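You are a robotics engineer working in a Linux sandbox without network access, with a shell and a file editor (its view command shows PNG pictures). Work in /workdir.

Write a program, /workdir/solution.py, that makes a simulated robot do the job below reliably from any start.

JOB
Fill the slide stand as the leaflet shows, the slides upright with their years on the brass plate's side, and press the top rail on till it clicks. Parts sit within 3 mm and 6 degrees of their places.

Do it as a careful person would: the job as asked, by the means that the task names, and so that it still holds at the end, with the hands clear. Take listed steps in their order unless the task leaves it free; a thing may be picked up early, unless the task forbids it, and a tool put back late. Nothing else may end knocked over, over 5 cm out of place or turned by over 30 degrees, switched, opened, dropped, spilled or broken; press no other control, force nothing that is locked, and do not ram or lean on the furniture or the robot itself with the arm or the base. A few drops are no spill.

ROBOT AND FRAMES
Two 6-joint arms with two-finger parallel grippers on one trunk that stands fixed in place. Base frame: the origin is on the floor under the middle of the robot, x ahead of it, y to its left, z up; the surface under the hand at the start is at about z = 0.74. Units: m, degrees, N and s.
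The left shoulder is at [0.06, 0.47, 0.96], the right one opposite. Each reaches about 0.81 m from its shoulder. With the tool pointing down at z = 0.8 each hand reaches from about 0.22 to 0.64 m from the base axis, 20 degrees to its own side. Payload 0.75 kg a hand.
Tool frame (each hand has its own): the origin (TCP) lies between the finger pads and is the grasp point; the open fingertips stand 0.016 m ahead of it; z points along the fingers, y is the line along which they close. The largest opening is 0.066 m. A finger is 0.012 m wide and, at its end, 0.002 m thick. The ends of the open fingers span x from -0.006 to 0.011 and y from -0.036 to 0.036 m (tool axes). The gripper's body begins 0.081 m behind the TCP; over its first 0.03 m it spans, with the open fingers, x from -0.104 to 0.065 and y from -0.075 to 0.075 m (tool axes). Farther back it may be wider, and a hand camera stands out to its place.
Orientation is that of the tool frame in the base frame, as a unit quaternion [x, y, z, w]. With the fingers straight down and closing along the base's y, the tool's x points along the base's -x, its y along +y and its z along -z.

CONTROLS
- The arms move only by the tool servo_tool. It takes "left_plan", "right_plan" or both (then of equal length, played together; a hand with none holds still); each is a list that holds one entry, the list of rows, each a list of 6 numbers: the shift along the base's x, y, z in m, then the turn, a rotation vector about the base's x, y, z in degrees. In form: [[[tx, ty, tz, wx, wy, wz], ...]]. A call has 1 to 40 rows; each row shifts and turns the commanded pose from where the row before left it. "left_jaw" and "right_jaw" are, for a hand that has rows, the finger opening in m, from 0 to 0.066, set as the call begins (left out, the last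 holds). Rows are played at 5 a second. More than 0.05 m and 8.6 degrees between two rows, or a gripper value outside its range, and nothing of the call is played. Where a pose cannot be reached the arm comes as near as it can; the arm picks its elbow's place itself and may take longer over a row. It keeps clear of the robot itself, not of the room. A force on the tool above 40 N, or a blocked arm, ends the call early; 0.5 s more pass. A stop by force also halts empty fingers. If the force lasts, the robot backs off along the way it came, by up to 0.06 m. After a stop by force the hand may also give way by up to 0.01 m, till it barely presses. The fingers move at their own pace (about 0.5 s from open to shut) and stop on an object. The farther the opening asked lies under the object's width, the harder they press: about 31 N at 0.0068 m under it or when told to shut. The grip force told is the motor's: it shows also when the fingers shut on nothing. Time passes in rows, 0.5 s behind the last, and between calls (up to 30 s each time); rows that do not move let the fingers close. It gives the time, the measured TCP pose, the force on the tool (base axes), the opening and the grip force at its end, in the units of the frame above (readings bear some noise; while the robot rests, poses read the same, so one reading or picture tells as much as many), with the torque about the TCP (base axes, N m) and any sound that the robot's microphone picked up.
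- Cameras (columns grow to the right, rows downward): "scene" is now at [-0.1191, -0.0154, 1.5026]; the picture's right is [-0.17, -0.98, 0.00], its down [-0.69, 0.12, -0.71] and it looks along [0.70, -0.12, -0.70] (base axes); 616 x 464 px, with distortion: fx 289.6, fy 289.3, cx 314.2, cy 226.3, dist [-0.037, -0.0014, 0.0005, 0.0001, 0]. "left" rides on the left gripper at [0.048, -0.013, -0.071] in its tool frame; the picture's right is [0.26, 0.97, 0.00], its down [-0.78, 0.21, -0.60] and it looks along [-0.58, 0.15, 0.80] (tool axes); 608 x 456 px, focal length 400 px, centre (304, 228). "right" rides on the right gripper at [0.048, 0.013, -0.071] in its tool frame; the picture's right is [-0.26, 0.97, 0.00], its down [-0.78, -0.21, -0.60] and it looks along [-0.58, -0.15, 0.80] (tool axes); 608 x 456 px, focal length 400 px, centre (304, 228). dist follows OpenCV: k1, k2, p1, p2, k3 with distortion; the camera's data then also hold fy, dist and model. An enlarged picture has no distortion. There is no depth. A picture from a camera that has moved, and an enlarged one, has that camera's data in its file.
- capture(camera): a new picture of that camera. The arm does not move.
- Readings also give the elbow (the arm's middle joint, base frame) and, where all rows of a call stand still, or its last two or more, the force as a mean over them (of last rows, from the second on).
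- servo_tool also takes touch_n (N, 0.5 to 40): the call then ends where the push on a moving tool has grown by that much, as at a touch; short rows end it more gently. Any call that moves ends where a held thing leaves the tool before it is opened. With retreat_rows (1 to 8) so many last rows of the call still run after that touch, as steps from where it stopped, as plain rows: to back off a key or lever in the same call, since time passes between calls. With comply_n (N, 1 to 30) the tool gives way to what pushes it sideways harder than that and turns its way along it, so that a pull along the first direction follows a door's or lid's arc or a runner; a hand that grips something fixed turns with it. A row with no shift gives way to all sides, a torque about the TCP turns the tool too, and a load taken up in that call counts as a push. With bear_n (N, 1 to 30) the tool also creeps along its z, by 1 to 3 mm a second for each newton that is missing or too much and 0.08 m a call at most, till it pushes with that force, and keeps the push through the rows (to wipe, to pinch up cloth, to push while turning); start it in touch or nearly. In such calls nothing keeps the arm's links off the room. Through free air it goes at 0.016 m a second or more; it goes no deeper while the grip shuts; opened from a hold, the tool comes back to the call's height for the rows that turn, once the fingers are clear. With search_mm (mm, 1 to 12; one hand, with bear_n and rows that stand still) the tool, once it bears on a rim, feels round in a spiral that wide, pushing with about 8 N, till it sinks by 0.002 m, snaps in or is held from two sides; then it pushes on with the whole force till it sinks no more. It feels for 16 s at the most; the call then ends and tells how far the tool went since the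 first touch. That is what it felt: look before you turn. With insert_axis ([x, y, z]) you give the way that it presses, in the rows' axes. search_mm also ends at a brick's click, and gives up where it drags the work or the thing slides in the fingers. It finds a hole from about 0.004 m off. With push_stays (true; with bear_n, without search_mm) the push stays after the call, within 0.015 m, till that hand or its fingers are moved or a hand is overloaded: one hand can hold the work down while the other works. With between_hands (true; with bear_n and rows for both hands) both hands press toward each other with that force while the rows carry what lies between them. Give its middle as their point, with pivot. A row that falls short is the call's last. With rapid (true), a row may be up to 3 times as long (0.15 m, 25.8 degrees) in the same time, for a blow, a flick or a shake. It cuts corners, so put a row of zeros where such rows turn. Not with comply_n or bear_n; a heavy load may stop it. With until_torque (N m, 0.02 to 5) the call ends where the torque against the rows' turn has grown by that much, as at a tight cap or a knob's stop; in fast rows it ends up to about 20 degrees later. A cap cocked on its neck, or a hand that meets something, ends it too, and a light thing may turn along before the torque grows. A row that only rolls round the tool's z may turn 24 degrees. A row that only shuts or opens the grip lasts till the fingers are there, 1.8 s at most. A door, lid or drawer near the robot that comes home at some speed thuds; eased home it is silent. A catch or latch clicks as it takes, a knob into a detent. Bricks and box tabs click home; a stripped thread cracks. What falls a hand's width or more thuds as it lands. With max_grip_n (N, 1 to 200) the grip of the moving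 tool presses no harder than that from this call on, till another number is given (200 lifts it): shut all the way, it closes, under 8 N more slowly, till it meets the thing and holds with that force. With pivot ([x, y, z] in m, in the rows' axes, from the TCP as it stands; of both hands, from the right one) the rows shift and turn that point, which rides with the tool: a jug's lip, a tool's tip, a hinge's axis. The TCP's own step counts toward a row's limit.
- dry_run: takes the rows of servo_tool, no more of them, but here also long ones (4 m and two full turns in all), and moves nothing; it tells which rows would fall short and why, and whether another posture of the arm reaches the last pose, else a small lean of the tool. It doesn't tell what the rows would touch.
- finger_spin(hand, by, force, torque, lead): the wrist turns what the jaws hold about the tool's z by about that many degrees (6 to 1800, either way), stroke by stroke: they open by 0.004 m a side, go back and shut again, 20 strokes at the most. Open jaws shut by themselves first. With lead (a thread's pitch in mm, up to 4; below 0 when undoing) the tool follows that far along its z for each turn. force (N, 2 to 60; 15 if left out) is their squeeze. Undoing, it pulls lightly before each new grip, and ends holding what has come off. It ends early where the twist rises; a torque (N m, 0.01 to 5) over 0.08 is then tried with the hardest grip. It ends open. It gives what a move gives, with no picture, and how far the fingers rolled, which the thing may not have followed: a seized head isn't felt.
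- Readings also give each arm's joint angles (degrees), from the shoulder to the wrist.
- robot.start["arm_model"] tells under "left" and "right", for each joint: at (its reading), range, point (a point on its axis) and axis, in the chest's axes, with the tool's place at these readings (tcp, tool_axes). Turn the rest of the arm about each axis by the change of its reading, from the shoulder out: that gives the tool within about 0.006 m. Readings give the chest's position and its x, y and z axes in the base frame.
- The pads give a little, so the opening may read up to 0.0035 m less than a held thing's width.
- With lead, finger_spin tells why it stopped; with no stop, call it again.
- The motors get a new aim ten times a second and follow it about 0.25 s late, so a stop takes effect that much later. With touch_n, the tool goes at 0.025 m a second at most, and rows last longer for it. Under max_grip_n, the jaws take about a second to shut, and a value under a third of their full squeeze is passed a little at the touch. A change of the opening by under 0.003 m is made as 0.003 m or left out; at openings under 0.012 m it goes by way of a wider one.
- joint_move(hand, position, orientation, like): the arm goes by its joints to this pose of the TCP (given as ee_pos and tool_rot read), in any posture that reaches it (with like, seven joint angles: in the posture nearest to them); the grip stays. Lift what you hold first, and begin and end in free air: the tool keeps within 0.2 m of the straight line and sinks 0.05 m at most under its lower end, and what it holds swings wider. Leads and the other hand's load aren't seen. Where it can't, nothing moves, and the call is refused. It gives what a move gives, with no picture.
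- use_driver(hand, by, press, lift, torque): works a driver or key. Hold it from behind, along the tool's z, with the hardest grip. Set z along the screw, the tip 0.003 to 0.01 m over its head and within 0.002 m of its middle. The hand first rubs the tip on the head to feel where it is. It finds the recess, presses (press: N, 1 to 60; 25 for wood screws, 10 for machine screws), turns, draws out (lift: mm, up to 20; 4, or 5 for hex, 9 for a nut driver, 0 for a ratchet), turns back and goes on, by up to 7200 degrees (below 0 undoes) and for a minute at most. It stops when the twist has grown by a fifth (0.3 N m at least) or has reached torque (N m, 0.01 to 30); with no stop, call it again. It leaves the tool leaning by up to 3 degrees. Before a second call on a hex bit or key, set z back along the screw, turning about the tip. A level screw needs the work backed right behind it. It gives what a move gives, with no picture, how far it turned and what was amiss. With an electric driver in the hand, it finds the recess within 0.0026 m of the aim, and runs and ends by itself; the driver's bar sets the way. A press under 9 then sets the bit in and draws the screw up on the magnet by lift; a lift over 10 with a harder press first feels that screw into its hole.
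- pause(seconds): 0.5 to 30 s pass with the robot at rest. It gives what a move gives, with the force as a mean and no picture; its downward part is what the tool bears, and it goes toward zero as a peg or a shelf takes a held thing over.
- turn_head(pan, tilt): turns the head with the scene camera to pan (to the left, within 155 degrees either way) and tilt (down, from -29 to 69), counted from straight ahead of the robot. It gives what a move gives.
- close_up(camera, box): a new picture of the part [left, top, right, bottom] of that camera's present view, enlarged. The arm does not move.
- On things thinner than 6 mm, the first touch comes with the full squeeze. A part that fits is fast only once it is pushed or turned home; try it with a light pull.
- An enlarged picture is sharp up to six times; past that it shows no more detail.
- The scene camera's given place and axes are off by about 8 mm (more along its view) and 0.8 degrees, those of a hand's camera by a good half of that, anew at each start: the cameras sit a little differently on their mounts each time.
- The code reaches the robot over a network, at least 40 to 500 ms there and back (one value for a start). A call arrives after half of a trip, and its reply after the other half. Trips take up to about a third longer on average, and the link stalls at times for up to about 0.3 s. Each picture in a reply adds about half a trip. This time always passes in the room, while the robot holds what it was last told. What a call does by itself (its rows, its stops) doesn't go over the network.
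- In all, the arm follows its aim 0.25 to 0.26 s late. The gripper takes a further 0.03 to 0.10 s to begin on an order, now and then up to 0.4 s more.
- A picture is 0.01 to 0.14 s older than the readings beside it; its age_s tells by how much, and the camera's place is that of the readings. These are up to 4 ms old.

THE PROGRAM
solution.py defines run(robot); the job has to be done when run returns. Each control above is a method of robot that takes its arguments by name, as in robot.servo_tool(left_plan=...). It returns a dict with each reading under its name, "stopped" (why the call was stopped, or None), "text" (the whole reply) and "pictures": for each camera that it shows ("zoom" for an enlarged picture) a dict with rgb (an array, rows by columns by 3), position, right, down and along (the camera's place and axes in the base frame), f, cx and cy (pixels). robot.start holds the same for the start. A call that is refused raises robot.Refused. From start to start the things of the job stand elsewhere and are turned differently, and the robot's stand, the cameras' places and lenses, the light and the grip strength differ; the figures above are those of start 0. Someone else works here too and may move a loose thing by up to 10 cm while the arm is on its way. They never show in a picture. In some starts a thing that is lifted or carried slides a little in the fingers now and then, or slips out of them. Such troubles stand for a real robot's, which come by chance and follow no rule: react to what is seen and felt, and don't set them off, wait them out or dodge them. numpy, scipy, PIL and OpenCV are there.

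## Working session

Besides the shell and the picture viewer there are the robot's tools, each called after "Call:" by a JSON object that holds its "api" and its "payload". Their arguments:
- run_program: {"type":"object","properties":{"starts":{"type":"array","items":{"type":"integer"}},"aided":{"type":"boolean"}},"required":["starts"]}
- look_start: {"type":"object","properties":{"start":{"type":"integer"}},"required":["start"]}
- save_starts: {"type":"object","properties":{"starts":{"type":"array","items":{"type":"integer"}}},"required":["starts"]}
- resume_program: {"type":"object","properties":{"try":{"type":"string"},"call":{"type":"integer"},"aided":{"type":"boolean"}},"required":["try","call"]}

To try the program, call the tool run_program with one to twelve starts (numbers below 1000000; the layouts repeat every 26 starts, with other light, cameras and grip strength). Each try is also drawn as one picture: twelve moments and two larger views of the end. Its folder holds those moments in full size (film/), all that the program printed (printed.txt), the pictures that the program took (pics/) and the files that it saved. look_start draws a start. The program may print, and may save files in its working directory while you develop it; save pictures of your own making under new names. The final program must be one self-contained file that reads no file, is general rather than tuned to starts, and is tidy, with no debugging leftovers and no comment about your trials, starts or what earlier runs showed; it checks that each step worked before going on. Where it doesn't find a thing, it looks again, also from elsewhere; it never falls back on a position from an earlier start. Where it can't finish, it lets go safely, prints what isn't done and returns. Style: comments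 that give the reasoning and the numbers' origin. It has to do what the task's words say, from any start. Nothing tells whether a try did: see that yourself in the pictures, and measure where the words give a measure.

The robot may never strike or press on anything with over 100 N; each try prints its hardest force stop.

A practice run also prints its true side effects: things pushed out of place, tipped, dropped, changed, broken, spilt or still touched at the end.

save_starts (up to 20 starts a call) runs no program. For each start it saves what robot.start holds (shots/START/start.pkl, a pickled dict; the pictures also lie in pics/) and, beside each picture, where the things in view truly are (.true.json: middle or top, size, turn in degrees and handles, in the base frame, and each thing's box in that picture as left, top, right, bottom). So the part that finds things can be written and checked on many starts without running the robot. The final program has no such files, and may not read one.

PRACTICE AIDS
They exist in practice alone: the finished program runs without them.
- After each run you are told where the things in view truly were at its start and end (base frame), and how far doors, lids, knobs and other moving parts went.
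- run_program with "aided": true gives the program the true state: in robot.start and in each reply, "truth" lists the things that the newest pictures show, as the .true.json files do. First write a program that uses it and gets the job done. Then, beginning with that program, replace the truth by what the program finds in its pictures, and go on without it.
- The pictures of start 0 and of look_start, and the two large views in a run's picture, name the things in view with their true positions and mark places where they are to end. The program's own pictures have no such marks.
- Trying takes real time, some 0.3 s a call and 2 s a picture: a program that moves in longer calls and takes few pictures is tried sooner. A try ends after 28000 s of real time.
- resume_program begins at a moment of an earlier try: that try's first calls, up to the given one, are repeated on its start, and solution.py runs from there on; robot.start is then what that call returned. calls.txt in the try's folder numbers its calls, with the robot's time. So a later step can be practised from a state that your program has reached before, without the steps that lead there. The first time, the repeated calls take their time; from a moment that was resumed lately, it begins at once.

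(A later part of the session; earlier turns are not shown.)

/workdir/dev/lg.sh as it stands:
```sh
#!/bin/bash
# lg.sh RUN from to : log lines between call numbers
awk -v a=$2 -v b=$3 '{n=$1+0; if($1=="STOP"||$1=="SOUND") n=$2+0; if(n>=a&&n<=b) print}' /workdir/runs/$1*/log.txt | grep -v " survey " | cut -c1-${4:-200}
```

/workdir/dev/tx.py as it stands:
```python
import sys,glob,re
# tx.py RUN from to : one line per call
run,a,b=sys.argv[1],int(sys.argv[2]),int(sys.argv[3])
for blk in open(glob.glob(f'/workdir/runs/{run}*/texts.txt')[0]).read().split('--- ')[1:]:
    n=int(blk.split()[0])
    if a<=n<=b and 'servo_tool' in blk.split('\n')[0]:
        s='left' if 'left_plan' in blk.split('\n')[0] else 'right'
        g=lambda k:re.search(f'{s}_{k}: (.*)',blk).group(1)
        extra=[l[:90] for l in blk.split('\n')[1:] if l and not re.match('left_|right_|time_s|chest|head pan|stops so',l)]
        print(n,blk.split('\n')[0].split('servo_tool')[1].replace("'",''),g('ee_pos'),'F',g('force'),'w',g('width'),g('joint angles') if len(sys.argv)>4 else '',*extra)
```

Call:
{"api": "run_program", "payload": {"starts": [125,133,134,138,140,141,142,143,144,145,146,147], "aided": true}}

```text
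start 125: the program ran to its end; ended at 88 s after 50 calls; force stops 0; side effects: none; picture: runs/034_start125/film.png
truly, at the start (base frame, m): slide stand middle [0.401, -0.015, 0.806], turned -7.0 degrees; red framed slide middle [0.514, -0.287, 0.773], turned -125.0 degrees; yellow framed slide middle [0.546, 0.248, 0.773], turned -63.0 degrees; blue framed slide middle [0.466, 0.251, 0.773], turned -63.0 degrees; green framed slide middle [0.593, -0.296, 0.773], turned -125.0 degrees; white framed slide middle [0.557, -0.225, 0.773], turned -125.0 degrees; purple framed slide middle [0.5, 0.183, 0.773], turned -63.0 degrees; top rail middle [0.601, 0.012, 0.749], turned 106.0 degrees; slide holder middle [0.514, 0.232, 0.749], turned -63.0 degrees; slide holder middle [0.564, -0.276, 0.749], turned -125.0 degrees
truly, at the end (base frame, m): slide stand middle [0.431, 0.044, 0.806], turned -10.0 degrees; red framed slide middle [0.514, -0.287, 0.773], turned -125.0 degrees; yellow framed slide middle [0.546, 0.248, 0.773], turned -63.0 degrees; blue framed slide middle [0.466, 0.251, 0.773], turned -63.0 degrees; green framed slide middle [0.593, -0.296, 0.773], turned -125.0 degrees; white framed slide middle [0.557, -0.225, 0.773], turned -125.0 degrees; purple framed slide middle [0.5, 0.183, 0.773], turned -63.0 degrees; top rail middle [0.601, 0.012, 0.749], turned 106.0 degrees; slide holder middle [0.514, 0.232, 0.749], turned -63.0 degrees
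17 Setback: the stand is not where it was.
25 Setback: the rail cannot be slid to where it is needed.
30 Setback: the rail cannot be slid to where it is needed.
35 Setback: the rail cannot be slid to where it is needed.
40 Setback: the rail cannot be slid to where it is needed.
45 Setback: the rail cannot be slid to where it is needed.
50 Not done: the red slide is not in the stand; the yellow slide is not in the stand; the blue slide is not in the stand; the green slide is not in the stand; the white s
DONE calls 50 cpu 63

start 133: the program ran to its end; ended at 503 s after 279 calls; force stops 0; side effects: none; picture: runs/034_start133/film.png
truly, at the start (base frame, m): slide stand middle [0.356, -0.142, 0.806], turned 109.0 degrees; red framed slide middle [0.565, -0.216, 0.773], turned -98.0 degrees; yellow framed slide middle [0.556, 0.316, 0.773], turned -71.0 degrees; blue framed slide middle [0.477, 0.329, 0.773], turned -71.0 degrees; green framed slide middle [0.64, -0.188, 0.773], turned -98.0 degrees; white framed slide middle [0.576, -0.141, 0.773], turned -98.0 degrees; purple framed slide middle [0.502, 0.257, 0.773], turned -71.0 degrees; top rail middle [0.374, 0.203, 0.749], turned -97.0 degrees
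truly, at the end (base frame, m): slide stand middle [0.349, -0.152, 0.806], turned 112.0 degrees; red framed slide middle [0.371, -0.207, 0.787], turned 112.0 degrees; yellow framed slide middle [0.349, -0.152, 0.787], turned 112.0 degrees; blue framed slide middle [0.327, -0.096, 0.787], turned 112.0 degrees; green framed slide middle [0.37, -0.206, 0.837], turned 112.0 degrees; white framed slide middle [0.35, -0.151, 0.837], turned 112.0 degrees; purple framed slide middle [0.328, -0.097, 0.837], turned 112.0 degrees; top rail middle [0.349, -0.152, 0.875], turned 111.0 degrees; slide holder middle [0.523, 0.305, 0.749], turned -71.0 degrees
   SOUND 241 heard: snap
279 The stand is filled and the rail has clicked on.
DONE calls 279 cpu 88

start 134: the program ran to its end; ended at 451 s after 243 calls; force stops 0; side effects: none; picture: runs/034_start134/film.png
truly, at the start (base frame, m): slide stand middle [0.553, 0.075, 0.806], turned -93.0 degrees; red framed slide middle [0.541, -0.193, 0.773], turned -90.0 degrees; yellow framed slide middle [0.631, 0.322, 0.773], turned -86.0 degrees; blue framed slide middle [0.558, 0.354, 0.773], turned -86.0 degrees; green framed slide middle [0.611, -0.155, 0.773], turned -90.0 degrees; white framed slide middle [0.541, -0.117, 0.773], turned -90.0 degrees; purple framed slide middle [0.564, 0.279, 0.773], turned -86.0 degrees; top rail middle [0.398, 0.179, 0.749], turned 142.0 degrees; slide holder middle [0.596, 0.319, 0.749], turned -86.0 degrees; slide holder middle [0.576, -0.155, 0.749], turned -90.0 degrees
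truly, at the end (base frame, m): slide stand middle [0.557, 0.079, 0.806], turned -91.0 degrees; red framed slide middle [0.557, 0.139, 0.787], turned -91.0 degrees; yellow framed slide middle [0.557, 0.079, 0.787], turned -91.0 degrees; blue framed slide middle [0.556, 0.02, 0.787], turned -91.0 degrees; green framed slide middle [0.557, 0.139, 0.837], turned -91.0 degrees; white framed slide middle [0.557, 0.079, 0.837], turned -91.0 degrees; purple framed slide middle [0.556, 0.02, 0.837], turned -91.0 degrees; top rail middle [0.557, 0.079, 0.875], turned 89.0 degrees
   SOUND 74 heard: thud
   SOUND 96 heard: thud
   SOUND 222 heard: snap
243 The stand is filled and the rail has clicked on.
DONE calls 243 cpu 90

start 138: the program ran to its end; ended at 526 s after 261 calls; force stops 0; side effects: none; picture: runs/034_start138/film.png
truly, at the start (base frame, m): slide stand middle [0.575, 0.033, 0.806], turned 87.0 degrees; red framed slide middle [0.476, -0.296, 0.773], turned -112.0 degrees; yellow framed slide middle [0.569, 0.28, 0.773], turned -84.0 degrees; blue framed slide middle [0.496, 0.311, 0.773], turned -84.0 degrees; green framed slide middle [0.555, -0.287, 0.773], turned -112.0 degrees; white framed slide middle [0.505, -0.226, 0.773], turned -112.0 degrees; purple framed slide middle [0.503, 0.235, 0.773], turned -84.0 degrees; top rail middle [0.363, -0.028, 0.749], turned -51.0 degrees; slide holder middle [0.534, 0.277, 0.749], turned -84.0 degrees; slide holder middle [0.523, -0.274, 0.749], turned -112.0 degrees
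truly, at the end (base frame, m): slide stand middle [0.564, 0.033, 0.806], turned 77.0 degrees; red framed slide middle [0.55, -0.025, 0.787], turned 76.0 degrees; yellow framed slide middle [0.564, 0.033, 0.787], turned 77.0 degrees; blue framed slide middle [0.578, 0.091, 0.787], turned 77.0 degrees; green framed slide middle [0.55, -0.025, 0.837], turned 77.0 degrees; white framed slide middle [0.564, 0.033, 0.837], turned 76.0 degrees; purple framed slide middle [0.578, 0.091, 0.837], turned 77.0 degrees; top rail middle [0.564, 0.033, 0.875], turned -103.0 degrees; slide holder middle [0.534, 0.277, 0.749], turned -84.0 degrees; slide holder middle [0.524, -0.274, 0.749], turned -113.0 degrees
   SOUND 75 heard: thud
   SOUND 226 heard: snap
261 The stand is filled and the rail has clicked on.
DONE calls 261 cpu 83

start 140: the program ran to its end; ended at 576 s after 245 calls; force stops 0; side effects: none; picture: runs/034_start140/film.png
truly, at the start (base frame, m): slide stand middle [0.381, -0.19, 0.806], turned 83.0 degrees; red framed slide middle [0.484, -0.312, 0.773], turned -90.0 degrees; yellow framed slide middle [0.557, 0.28, 0.773], turned -53.0 degrees; blue framed slide middle [0.478, 0.268, 0.773], turned -53.0 degrees; green framed slide middle [0.554, -0.274, 0.773], turned -90.0 degrees; white framed slide middle [0.484, -0.236, 0.773], turned -90.0 degrees; purple framed slide middle [0.524, 0.207, 0.773], turned -53.0 degrees; top rail middle [0.63, -0.221, 0.749], turned -75.0 degrees; slide holder middle [0.519, -0.274, 0.749], turned -90.0 degrees; slide holder middle [0.529, 0.259, 0.749], turned -53.0 degrees
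truly, at the end (base frame, m): slide stand middle [0.375, -0.195, 0.806], turned 80.0 degrees; red framed slide middle [0.364, -0.253, 0.787], turned 80.0 degrees; yellow framed slide middle [0.375, -0.195, 0.787], turned 80.0 degrees; blue framed slide middle [0.385, -0.137, 0.787], turned 80.0 degrees; green framed slide middle [0.365, -0.253, 0.837], turned 80.0 degrees; white framed slide middle [0.374, -0.195, 0.837], turned 80.0 degrees; purple framed slide middle [0.385, -0.137, 0.837], turned 80.0 degrees; top rail middle [0.375, -0.195, 0.875], turned -100.0 degrees; slide holder middle [0.519, -0.274, 0.749], turned -90.0 degrees; slide holder middle [0.529, 0.259, 0.749], turned -53.0 degrees
146 Setback: the rail is not where it was.
   SOUND 223 heard: snap
245 The stand is filled and the rail has clicked on.
DONE calls 245 cpu 141

start 141: the program ran to its end; ended at 574 s after 284 calls; force stops 1, the hardest at 40 N; side effects: none; picture: runs/034_start141/film.png
truly, at the start (base frame, m): slide stand middle [0.523, 0.033, 0.806], turned -89.0 degrees; red framed slide middle [0.488, -0.258, 0.773], turned -61.0 degrees; yellow framed slide middle [0.589, 0.281, 0.773], turned -116.0 degrees; blue framed slide middle [0.542, 0.346, 0.773], turned -116.0 degrees; green framed slide middle [0.531, -0.191, 0.773], turned -61.0 degrees; white framed slide middle [0.451, -0.191, 0.773], turned -61.0 degrees; purple framed slide middle [0.509, 0.277, 0.773], turned -116.0 degrees; top rail middle [0.349, 0.089, 0.749], turned 13.0 degrees; slide holder middle [0.557, 0.296, 0.749], turned -116.0 degrees; slide holder middle [0.5, -0.208, 0.749], turned -61.0 degrees
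truly, at the end (base frame, m): slide stand middle [0.524, 0.034, 0.806], turned -89.0 degrees; red framed slide middle [0.522, 0.093, 0.787], turned -89.0 degrees; yellow framed slide middle [0.524, 0.034, 0.787], turned -89.0 degrees; blue framed slide middle [0.525, -0.024, 0.787], turned -89.0 degrees; green framed slide middle [0.522, 0.094, 0.837], turned -89.0 degrees; white framed slide middle [0.524, 0.034, 0.837], turned -89.0 degrees; purple framed slide middle [0.525, -0.025, 0.837], turned -89.0 degrees; top rail middle [0.524, 0.034, 0.875], turned 91.0 degrees; slide holder middle [0.555, 0.297, 0.749], turned -116.0 degrees
   STOP 44 stopped in row 7 (left hand): the force on the tool passed its limit at 40 N (the readings are from after the stop); the commanded pose is now the measured one
44 Setback: the left arm was stopped: stopped in row 7 (left hand): the force on the tool passed its limit at 40 N (the readings are from after the stop); the commanded p
   SOUND 140 heard: thud
   SOUND 248 heard: snap
284 The stand is filled and the rail has clicked on.
DONE calls 284 cpu 98

start 142: the program ran to its end; ended at 398 s after 209 calls; force stops 0; side effects: none; picture: runs/034_start142/film.png
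truly, at the start (base frame, m): slide stand middle [0.379, 0.036, 0.806], turned 85.0 degrees; red framed slide middle [0.584, -0.28, 0.773], turned -71.0 degrees; yellow framed slide middle [0.597, 0.213, 0.773], turned -120.0 degrees; blue framed slide middle [0.556, 0.281, 0.773], turned -120.0 degrees; green framed slide middle [0.638, -0.221, 0.773], turned -71.0 degrees; white framed slide middle [0.56, -0.208, 0.773], turned -71.0 degrees; purple framed slide middle [0.518, 0.215, 0.773], turned -120.0 degrees; top rail middle [0.553, -0.026, 0.749], turned 75.0 degrees; slide holder middle [0.567, 0.23, 0.749], turned -120.0 degrees; slide holder middle [0.605, -0.232, 0.749], turned -71.0 degrees
truly, at the end (base frame, m): slide stand middle [0.356, 0.018, 0.806], turned 87.0 degrees; red framed slide middle [0.354, -0.041, 0.787], turned 87.0 degrees; yellow framed slide middle [0.356, 0.017, 0.787], turned 88.0 degrees; blue framed slide middle [0.359, 0.077, 0.787], turned 88.0 degrees; green framed slide middle [0.354, -0.042, 0.837], turned 87.0 degrees; white framed slide middle [0.356, 0.017, 0.837], turned 87.0 degrees; purple framed slide middle [0.358, 0.076, 0.837], turned 87.0 degrees; top rail middle [0.356, 0.018, 0.875], turned 88.0 degrees
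   SOUND 46 heard: thud
   SOUND 189 heard: snap
209 The stand is filled and the rail has clicked on.
DONE calls 209 cpu 63

start 143: the program ran to its end; ended at 400 s after 227 calls; force stops 0; side effects: none; picture: runs/034_start143/film.png
truly, at the start (base frame, m): slide stand middle [0.481, 0.01, 0.806], turned -39.0 degrees; red framed slide middle [0.375, -0.268, 0.773], turned -114.0 degrees; yellow framed slide middle [0.631, 0.272, 0.773], turned -93.0 degrees; blue framed slide middle [0.563, 0.314, 0.773], turned -93.0 degrees; green framed slide middle [0.454, -0.262, 0.773], turned -114.0 degrees; white framed slide middle [0.406, -0.199, 0.773], turned -114.0 degrees; purple framed slide middle [0.559, 0.238, 0.773], turned -93.0 degrees; top rail middle [0.407, 0.279, 0.749], turned 93.0 degrees; slide holder middle [0.422, -0.248, 0.749], turned -114.0 degrees; slide holder middle [0.596, 0.274, 0.749], turned -93.0 degrees
truly, at the end (base frame, m): slide stand middle [0.486, 0.02, 0.806], turned -37.0 degrees; red framed slide middle [0.439, 0.056, 0.787], turned -37.0 degrees; yellow framed slide middle [0.487, 0.02, 0.787], turned -37.0 degrees; blue framed slide middle [0.534, -0.015, 0.787], turned -37.0 degrees; green framed slide middle [0.439, 0.056, 0.837], turned -36.0 degrees; white framed slide middle [0.486, 0.021, 0.837], turned -37.0 degrees; purple framed slide middle [0.533, -0.015, 0.837], turned -37.0 degrees; top rail middle [0.486, 0.02, 0.875], turned -37.0 degrees; slide holder middle [0.422, -0.248, 0.749], turned -114.0 degrees
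   SOUND 70 heard: thud
   SOUND 205 heard: snap
227 The stand is filled and the rail has clicked on.
DONE calls 227 cpu 79

start 144: the program ran to its end; ended at 658 s after 305 calls; force stops 0; side effects: none; picture: runs/034_start144/film.png
truly, at the start (base frame, m): slide stand middle [0.584, -0.13, 0.806], turned 34.0 degrees; red framed slide middle [0.502, -0.378, 0.773], turned -123.0 degrees; yellow framed slide middle [0.493, 0.098, 0.773], turned -72.0 degrees; blue framed slide middle [0.415, 0.112, 0.773], turned -72.0 degrees; green framed slide middle [0.582, -0.384, 0.773], turned -123.0 degrees; white framed slide middle [0.544, -0.314, 0.773], turned -123.0 degrees; purple framed slide middle [0.439, 0.04, 0.773], turned -72.0 degrees; top rail middle [0.374, -0.222, 0.749], turned -86.0 degrees; slide holder middle [0.46, 0.087, 0.749], turned -72.0 degrees; slide holder middle [0.553, -0.365, 0.749], turned -123.0 degrees
truly, at the end (base frame, m): slide stand middle [0.562, -0.123, 0.806], turned 32.0 degrees; red framed slide middle [0.512, -0.155, 0.787], turned 33.0 degrees; yellow framed slide middle [0.562, -0.124, 0.787], turned 32.0 degrees; blue framed slide middle [0.612, -0.092, 0.787], turned 32.0 degrees; green framed slide middle [0.513, -0.155, 0.837], turned 33.0 degrees; white framed slide middle [0.562, -0.123, 0.837], turned 32.0 degrees; purple framed slide middle [0.612, -0.092, 0.837], turned 32.0 degrees; top rail middle [0.562, -0.123, 0.875], turned -148.0 degrees; slide holder middle [0.553, -0.365, 0.749], turned -123.0 degrees
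   SOUND 254 heard: snap
305 The stand is filled and the rail has clicked on.
DONE calls 305 cpu 93

start 145: the program ran to its end; ended at 432 s after 233 calls; force stops 0; side effects: none; picture: runs/034_start145/film.png
truly, at the start (base frame, m): slide stand middle [0.529, -0.017, 0.806], turned 32.0 degrees; red framed slide middle [0.55, -0.347, 0.773], turned -85.0 degrees; yellow framed slide middle [0.54, 0.22, 0.773], turned -120.0 degrees; blue framed slide middle [0.499, 0.288, 0.773], turned -120.0 degrees; green framed slide middle [0.617, -0.303, 0.773], turned -85.0 degrees; white framed slide middle [0.544, -0.271, 0.773], turned -85.0 degrees; purple framed slide middle [0.46, 0.222, 0.773], turned -120.0 degrees; top rail middle [0.44, -0.251, 0.749], turned -67.0 degrees; slide holder middle [0.51, 0.238, 0.749], turned -120.0 degrees
truly, at the end (base frame, m): slide stand middle [0.518, -0.013, 0.806], turned 33.0 degrees; red framed slide middle [0.469, -0.046, 0.787], turned 33.0 degrees; yellow framed slide middle [0.519, -0.012, 0.787], turned 34.0 degrees; blue framed slide middle [0.567, 0.02, 0.787], turned 33.0 degrees; green framed slide middle [0.468, -0.045, 0.837], turned 33.0 degrees; white framed slide middle [0.518, -0.013, 0.837], turned 33.0 degrees; purple framed slide middle [0.567, 0.02, 0.837], turned 33.0 degrees; top rail middle [0.518, -0.013, 0.875], turned -147.0 degrees; slide holder middle [0.51, 0.238, 0.749], turned -120.0 degrees; slide holder middle [0.581, -0.306, 0.749], turned -85.0 degrees
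   SOUND 64 heard: thud
   SOUND 102 heard: thud
   SOUND 212 heard: snap
233 The stand is filled and the rail has clicked on.
DONE calls 233 cpu 71

start 146: the program ran to its end; ended at 425 s after 212 calls; force stops 0; side effects: none; picture: runs/034_start146/film.png
truly, at the start (base frame, m): slide stand middle [0.359, 0.105, 0.806], turned 105.0 degrees; red framed slide middle [0.488, -0.325, 0.773], turned -76.0 degrees; yellow framed slide middle [0.643, 0.159, 0.773], turned -115.0 degrees; blue framed slide middle [0.595, 0.223, 0.773], turned -115.0 degrees; green framed slide middle [0.546, -0.271, 0.773], turned -76.0 degrees; white framed slide middle [0.469, -0.251, 0.773], turned -76.0 degrees; purple framed slide middle [0.563, 0.154, 0.773], turned -115.0 degrees; top rail middle [0.552, -0.09, 0.749], turned 17.0 degrees; slide holder middle [0.512, -0.279, 0.749], turned -76.0 degrees; folded yellow t-shirt middle [0.433, 1.052, 0.791], turned -90.0 degrees; folded white t-shirt middle [0.44, 1.052, 0.771], turned -89.0 degrees; folded red t-shirt middle [0.427, 1.057, 0.75], turned -91.0 degrees; slide holder middle [0.611, 0.174, 0.749], turned -115.0 degrees
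truly, at the end (base frame, m): slide stand middle [0.353, 0.1, 0.806], turned 105.0 degrees; red framed slide middle [0.369, 0.043, 0.787], turned 105.0 degrees; yellow framed slide middle [0.353, 0.101, 0.787], turned 105.0 degrees; blue framed slide middle [0.337, 0.157, 0.787], turned 105.0 degrees; green framed slide middle [0.369, 0.043, 0.837], turned 105.0 degrees; white framed slide middle [0.353, 0.1, 0.837], turned 105.0 degrees; purple framed slide middle [0.337, 0.157, 0.837], turned 105.0 degrees; top rail middle [0.353, 0.1, 0.875], turned 105.0 degrees; slide holder middle [0.511, -0.28, 0.749], turned -76.0 degrees
   SOUND 43 heard: thud
   SOUND 192 heard: snap
212 The stand is filled and the rail has clicked on.
DONE calls 212 cpu 90

start 147: the program ran to its end; ended at 425 s after 239 calls; force stops 0; side effects: none; picture: runs/034_start147/film.png
truly, at the start (base frame, m): slide stand middle [0.579, -0.148, 0.806], turned -105.0 degrees; red framed slide middle [0.488, -0.426, 0.773], turned -105.0 degrees; yellow framed slide middle [0.421, 0.119, 0.773], turned -118.0 degrees; blue framed slide middle [0.377, 0.185, 0.773], turned -118.0 degrees; green framed slide middle [0.565, -0.407, 0.773], turned -105.0 degrees; white framed slide middle [0.507, -0.353, 0.773], turned -105.0 degrees; purple framed slide middle [0.342, 0.118, 0.773], turned -118.0 degrees; top rail middle [0.358, -0.239, 0.749], turned -5.0 degrees; slide holder middle [0.39, 0.135, 0.749], turned -118.0 degrees; slide holder middle [0.532, -0.398, 0.749], turned -105.0 degrees
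truly, at the end (base frame, m): slide stand middle [0.575, -0.131, 0.806], turned -106.0 degrees; red framed slide middle [0.591, -0.075, 0.787], turned -107.0 degrees; yellow framed slide middle [0.575, -0.13, 0.787], turned -106.0 degrees; blue framed slide middle [0.558, -0.188, 0.787], turned -106.0 degrees; green framed slide middle [0.592, -0.075, 0.837], turned -106.0 degrees; white framed slide middle [0.575, -0.131, 0.837], turned -106.0 degrees; purple framed slide middle [0.558, -0.187, 0.837], turned -106.0 degrees; top rail middle [0.575, -0.131, 0.875], turned 74.0 degrees; slide holder middle [0.529, -0.398, 0.749], turned -105.0 degrees; slide holder middle [0.393, 0.134, 0.749], turned -118.0 degrees
   SOUND 67 heard: thud
   SOUND 88 heard: thud
   SOUND 219 heard: snap
239 The stand is filled and the rail has clicked on.
DONE calls 239 cpu 78
```

```bash
cd /workdir; dev/lg.sh 034_start125 10 26 210; dev/lg.sh 034_start141 30 52 210; python3 dev/tx.py 034_start141 40 46 j | cut -c1-150; dev/lg.sh 034_start140 140 175 210 | grep -v "held\|locate stand"
```

```text
 13 ov4 locate stand 0.82/358 [-12.2 -16.5  -5.5  -2.6   0.7  -0.2]
 13 plate -1.0 7.696 0.198
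 13 surveyed stand [ 0.415 -0.003] -6 holder [0.529 0.247] -63 holder [ 0.584 -0.265] -125 rail [0.619 0.026] 106 | truth stand [ 0.401 -0.015] -7 rail [0.601 0.012] 106
 13 shove stand right x -0.027 z-axis [ 0.  0. -1.] y-axis [0. 1. 0.] 5/5 [ 0.4147 -0.0026] -6 -> [0.3547 0.0424] 16
 15 ov5 locate stand 0.78/247 [ 7.8  3.5  3.1 -0.5 -1.6 -1.3]
 17 ov6 locate stand 0.90/197 [21.3 57.7 -0.5  0.1 -0.1 -2.9]
17 Setback: the stand is not where it was.
 25 surveyed stand [0.447 0.056] -9 holder [0.529 0.247] -63 holder [ 0.584 -0.265] -125 rail [0.619 0.026] 106 | truth stand [0.431 0.044] -10 rail [0.601 0.012] 106
25 Setback: the rail cannot be slid to where it is needed.
 36 surveyed stand [0.533 0.036] -89 holder [ 0.509 -0.205] -61 holder [0.566 0.3  ] -116 rail [0.341 0.212] 14 | truth stand [0.523 0.033] -89 rail [0.333 0.209] 14
 36 shove stand left x -0.03 z-axis [ 0.    0.26 -0.97] y-axis [ 1. -0.  0.] 11/11 [0.5331 0.0362] -89 -> [0.3831 0.0512] -14
 38 ov10 locate stand 0.84/328 [ 4.9 -7.8  0.4  1.3  1.5  1.5]
 40 ov11 locate stand 0.85/325 [ 0.   0.5  0.4  0.1 -0.2 -0.3]
   STOP 44 stopped in row 7 (left hand): the force on the tool passed its limit at 40 N (the readings are from after the stop); the commanded pose is now the measured one
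44 Setback: the left arm was stopped: stopped in row 7 (left hand): the force on the tool passed its limit at 40 N (the readings are from after the stop); the commanded pose is now the measured one.
 52 surveyed stand [0.526 0.041] -87 holder [ 0.509 -0.205] -61 holder [0.566 0.3  ] -116 rail [0.341 0.212] 14 | truth stand [0.516 0.038] -87 rail [0.333 0.209] 14
 52 shove stand left x -0.03 z-axis [ 0.    0.26 -0.97] y-axis [ 1. -0.  0.] 11/11 [0.5257 0.041 ] -87 -> [0.3757 0.051 ] -12
41  {left_plan: 4, left_jaw: 0.042} [0.516, 0.0603, 0.857] F [2.2, -2.7, 4.7] w 0.0416 [46.4, 55.0, 0.0, 41.7, -14.3, 73.9, -128.2] left joints allow 
42  {left_plan: 2, left_jaw: 0.042} [0.5178, 0.0622, 0.8541] F [-8.2, 8.6, 0.3] w 0.0416 [46.1, 55.1, 0.0, 42.1, -14.3, 73.3, -128.4] left joints allo
43  {left_plan: 3, left_jaw: 0.0} [0.5177, 0.0616, 0.8539] F [2.5, -4.5, 1.9] w 0.0136 [46.1, 55.1, 0.0, 42.2, -14.3, 73.2, -128.4] left joints allow 
44  {left_plan: 30} [0.51, 0.0656, 0.8542] F [-18.7, 20.0, -3.6] w 0.0136 [46.4, 54.3, 0.0, 43.4, -14.2, 74.6, -126.1] left joints allow a turn about 
45  {left_plan: 3, left_jaw: 0.045} [0.5107, 0.0655, 0.8547] F [-2.8, 3.1, 0.7] w 0.0444 [46.4, 54.3, 0.0, 43.4, -14.3, 74.4, -126.4] left joints allo
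46  {left_plan: 5} [0.5099, 0.0623, 0.9176] F [3.6, -3.6, -6.0] w 0.0444 [46.7, 53.0, 0.0, 33.9, -14.1, 84.3, -128.7] left joints allow a turn about t
141 ov75 seated purple 0.91/54 [ 0.1 -0.7  0.8  1.6 -0.3 -0.4]
141 shove rail right x 0.0 z-axis [ 0.26 -0.27 -0.93] y-axis [ 0.    0.96 -0.28] 5/5 [ 0.6238 -0.2244] 105 -> [ 0.6388 -0.2394] 75
144 ov76 locate rail 0.74/54 [ 4.4  2.3 -0.1  0.   0.2  0.1]
146 ov77 locate rail 0.12/66 [-0.  1. -0.  0.  0.  0.]
146 Setback: the rail is not where it was.
154 surveyed stand [ 0.315 -0.019] 87 holder [ 0.513 -0.277] -91 holder [0.526 0.257] -53 rail [ 0.644 -0.282] 105 | truth stand [ 0.32  -0.018] 88 rail [ 0.651 -0.279] -75
154 shove rail right x 0.003 z-axis [ 0.   -0.28 -0.96] y-axis [ 0.    0.96 -0.28] 4/4 [ 0.6444 -0.2824] 105 -> [ 0.6294 -0.2824] 82
156 ov82 locate rail 0.77/57 [ 1.1 -2.  -0.2  0.   0.2 -0.6]
158 ov83 locate rail 0.76/72 [-1.2  0.2 -0.1  0.  -0.   0.1]
166 felt -0.259
169 dragged [ 0.63  -0.283] 83
```

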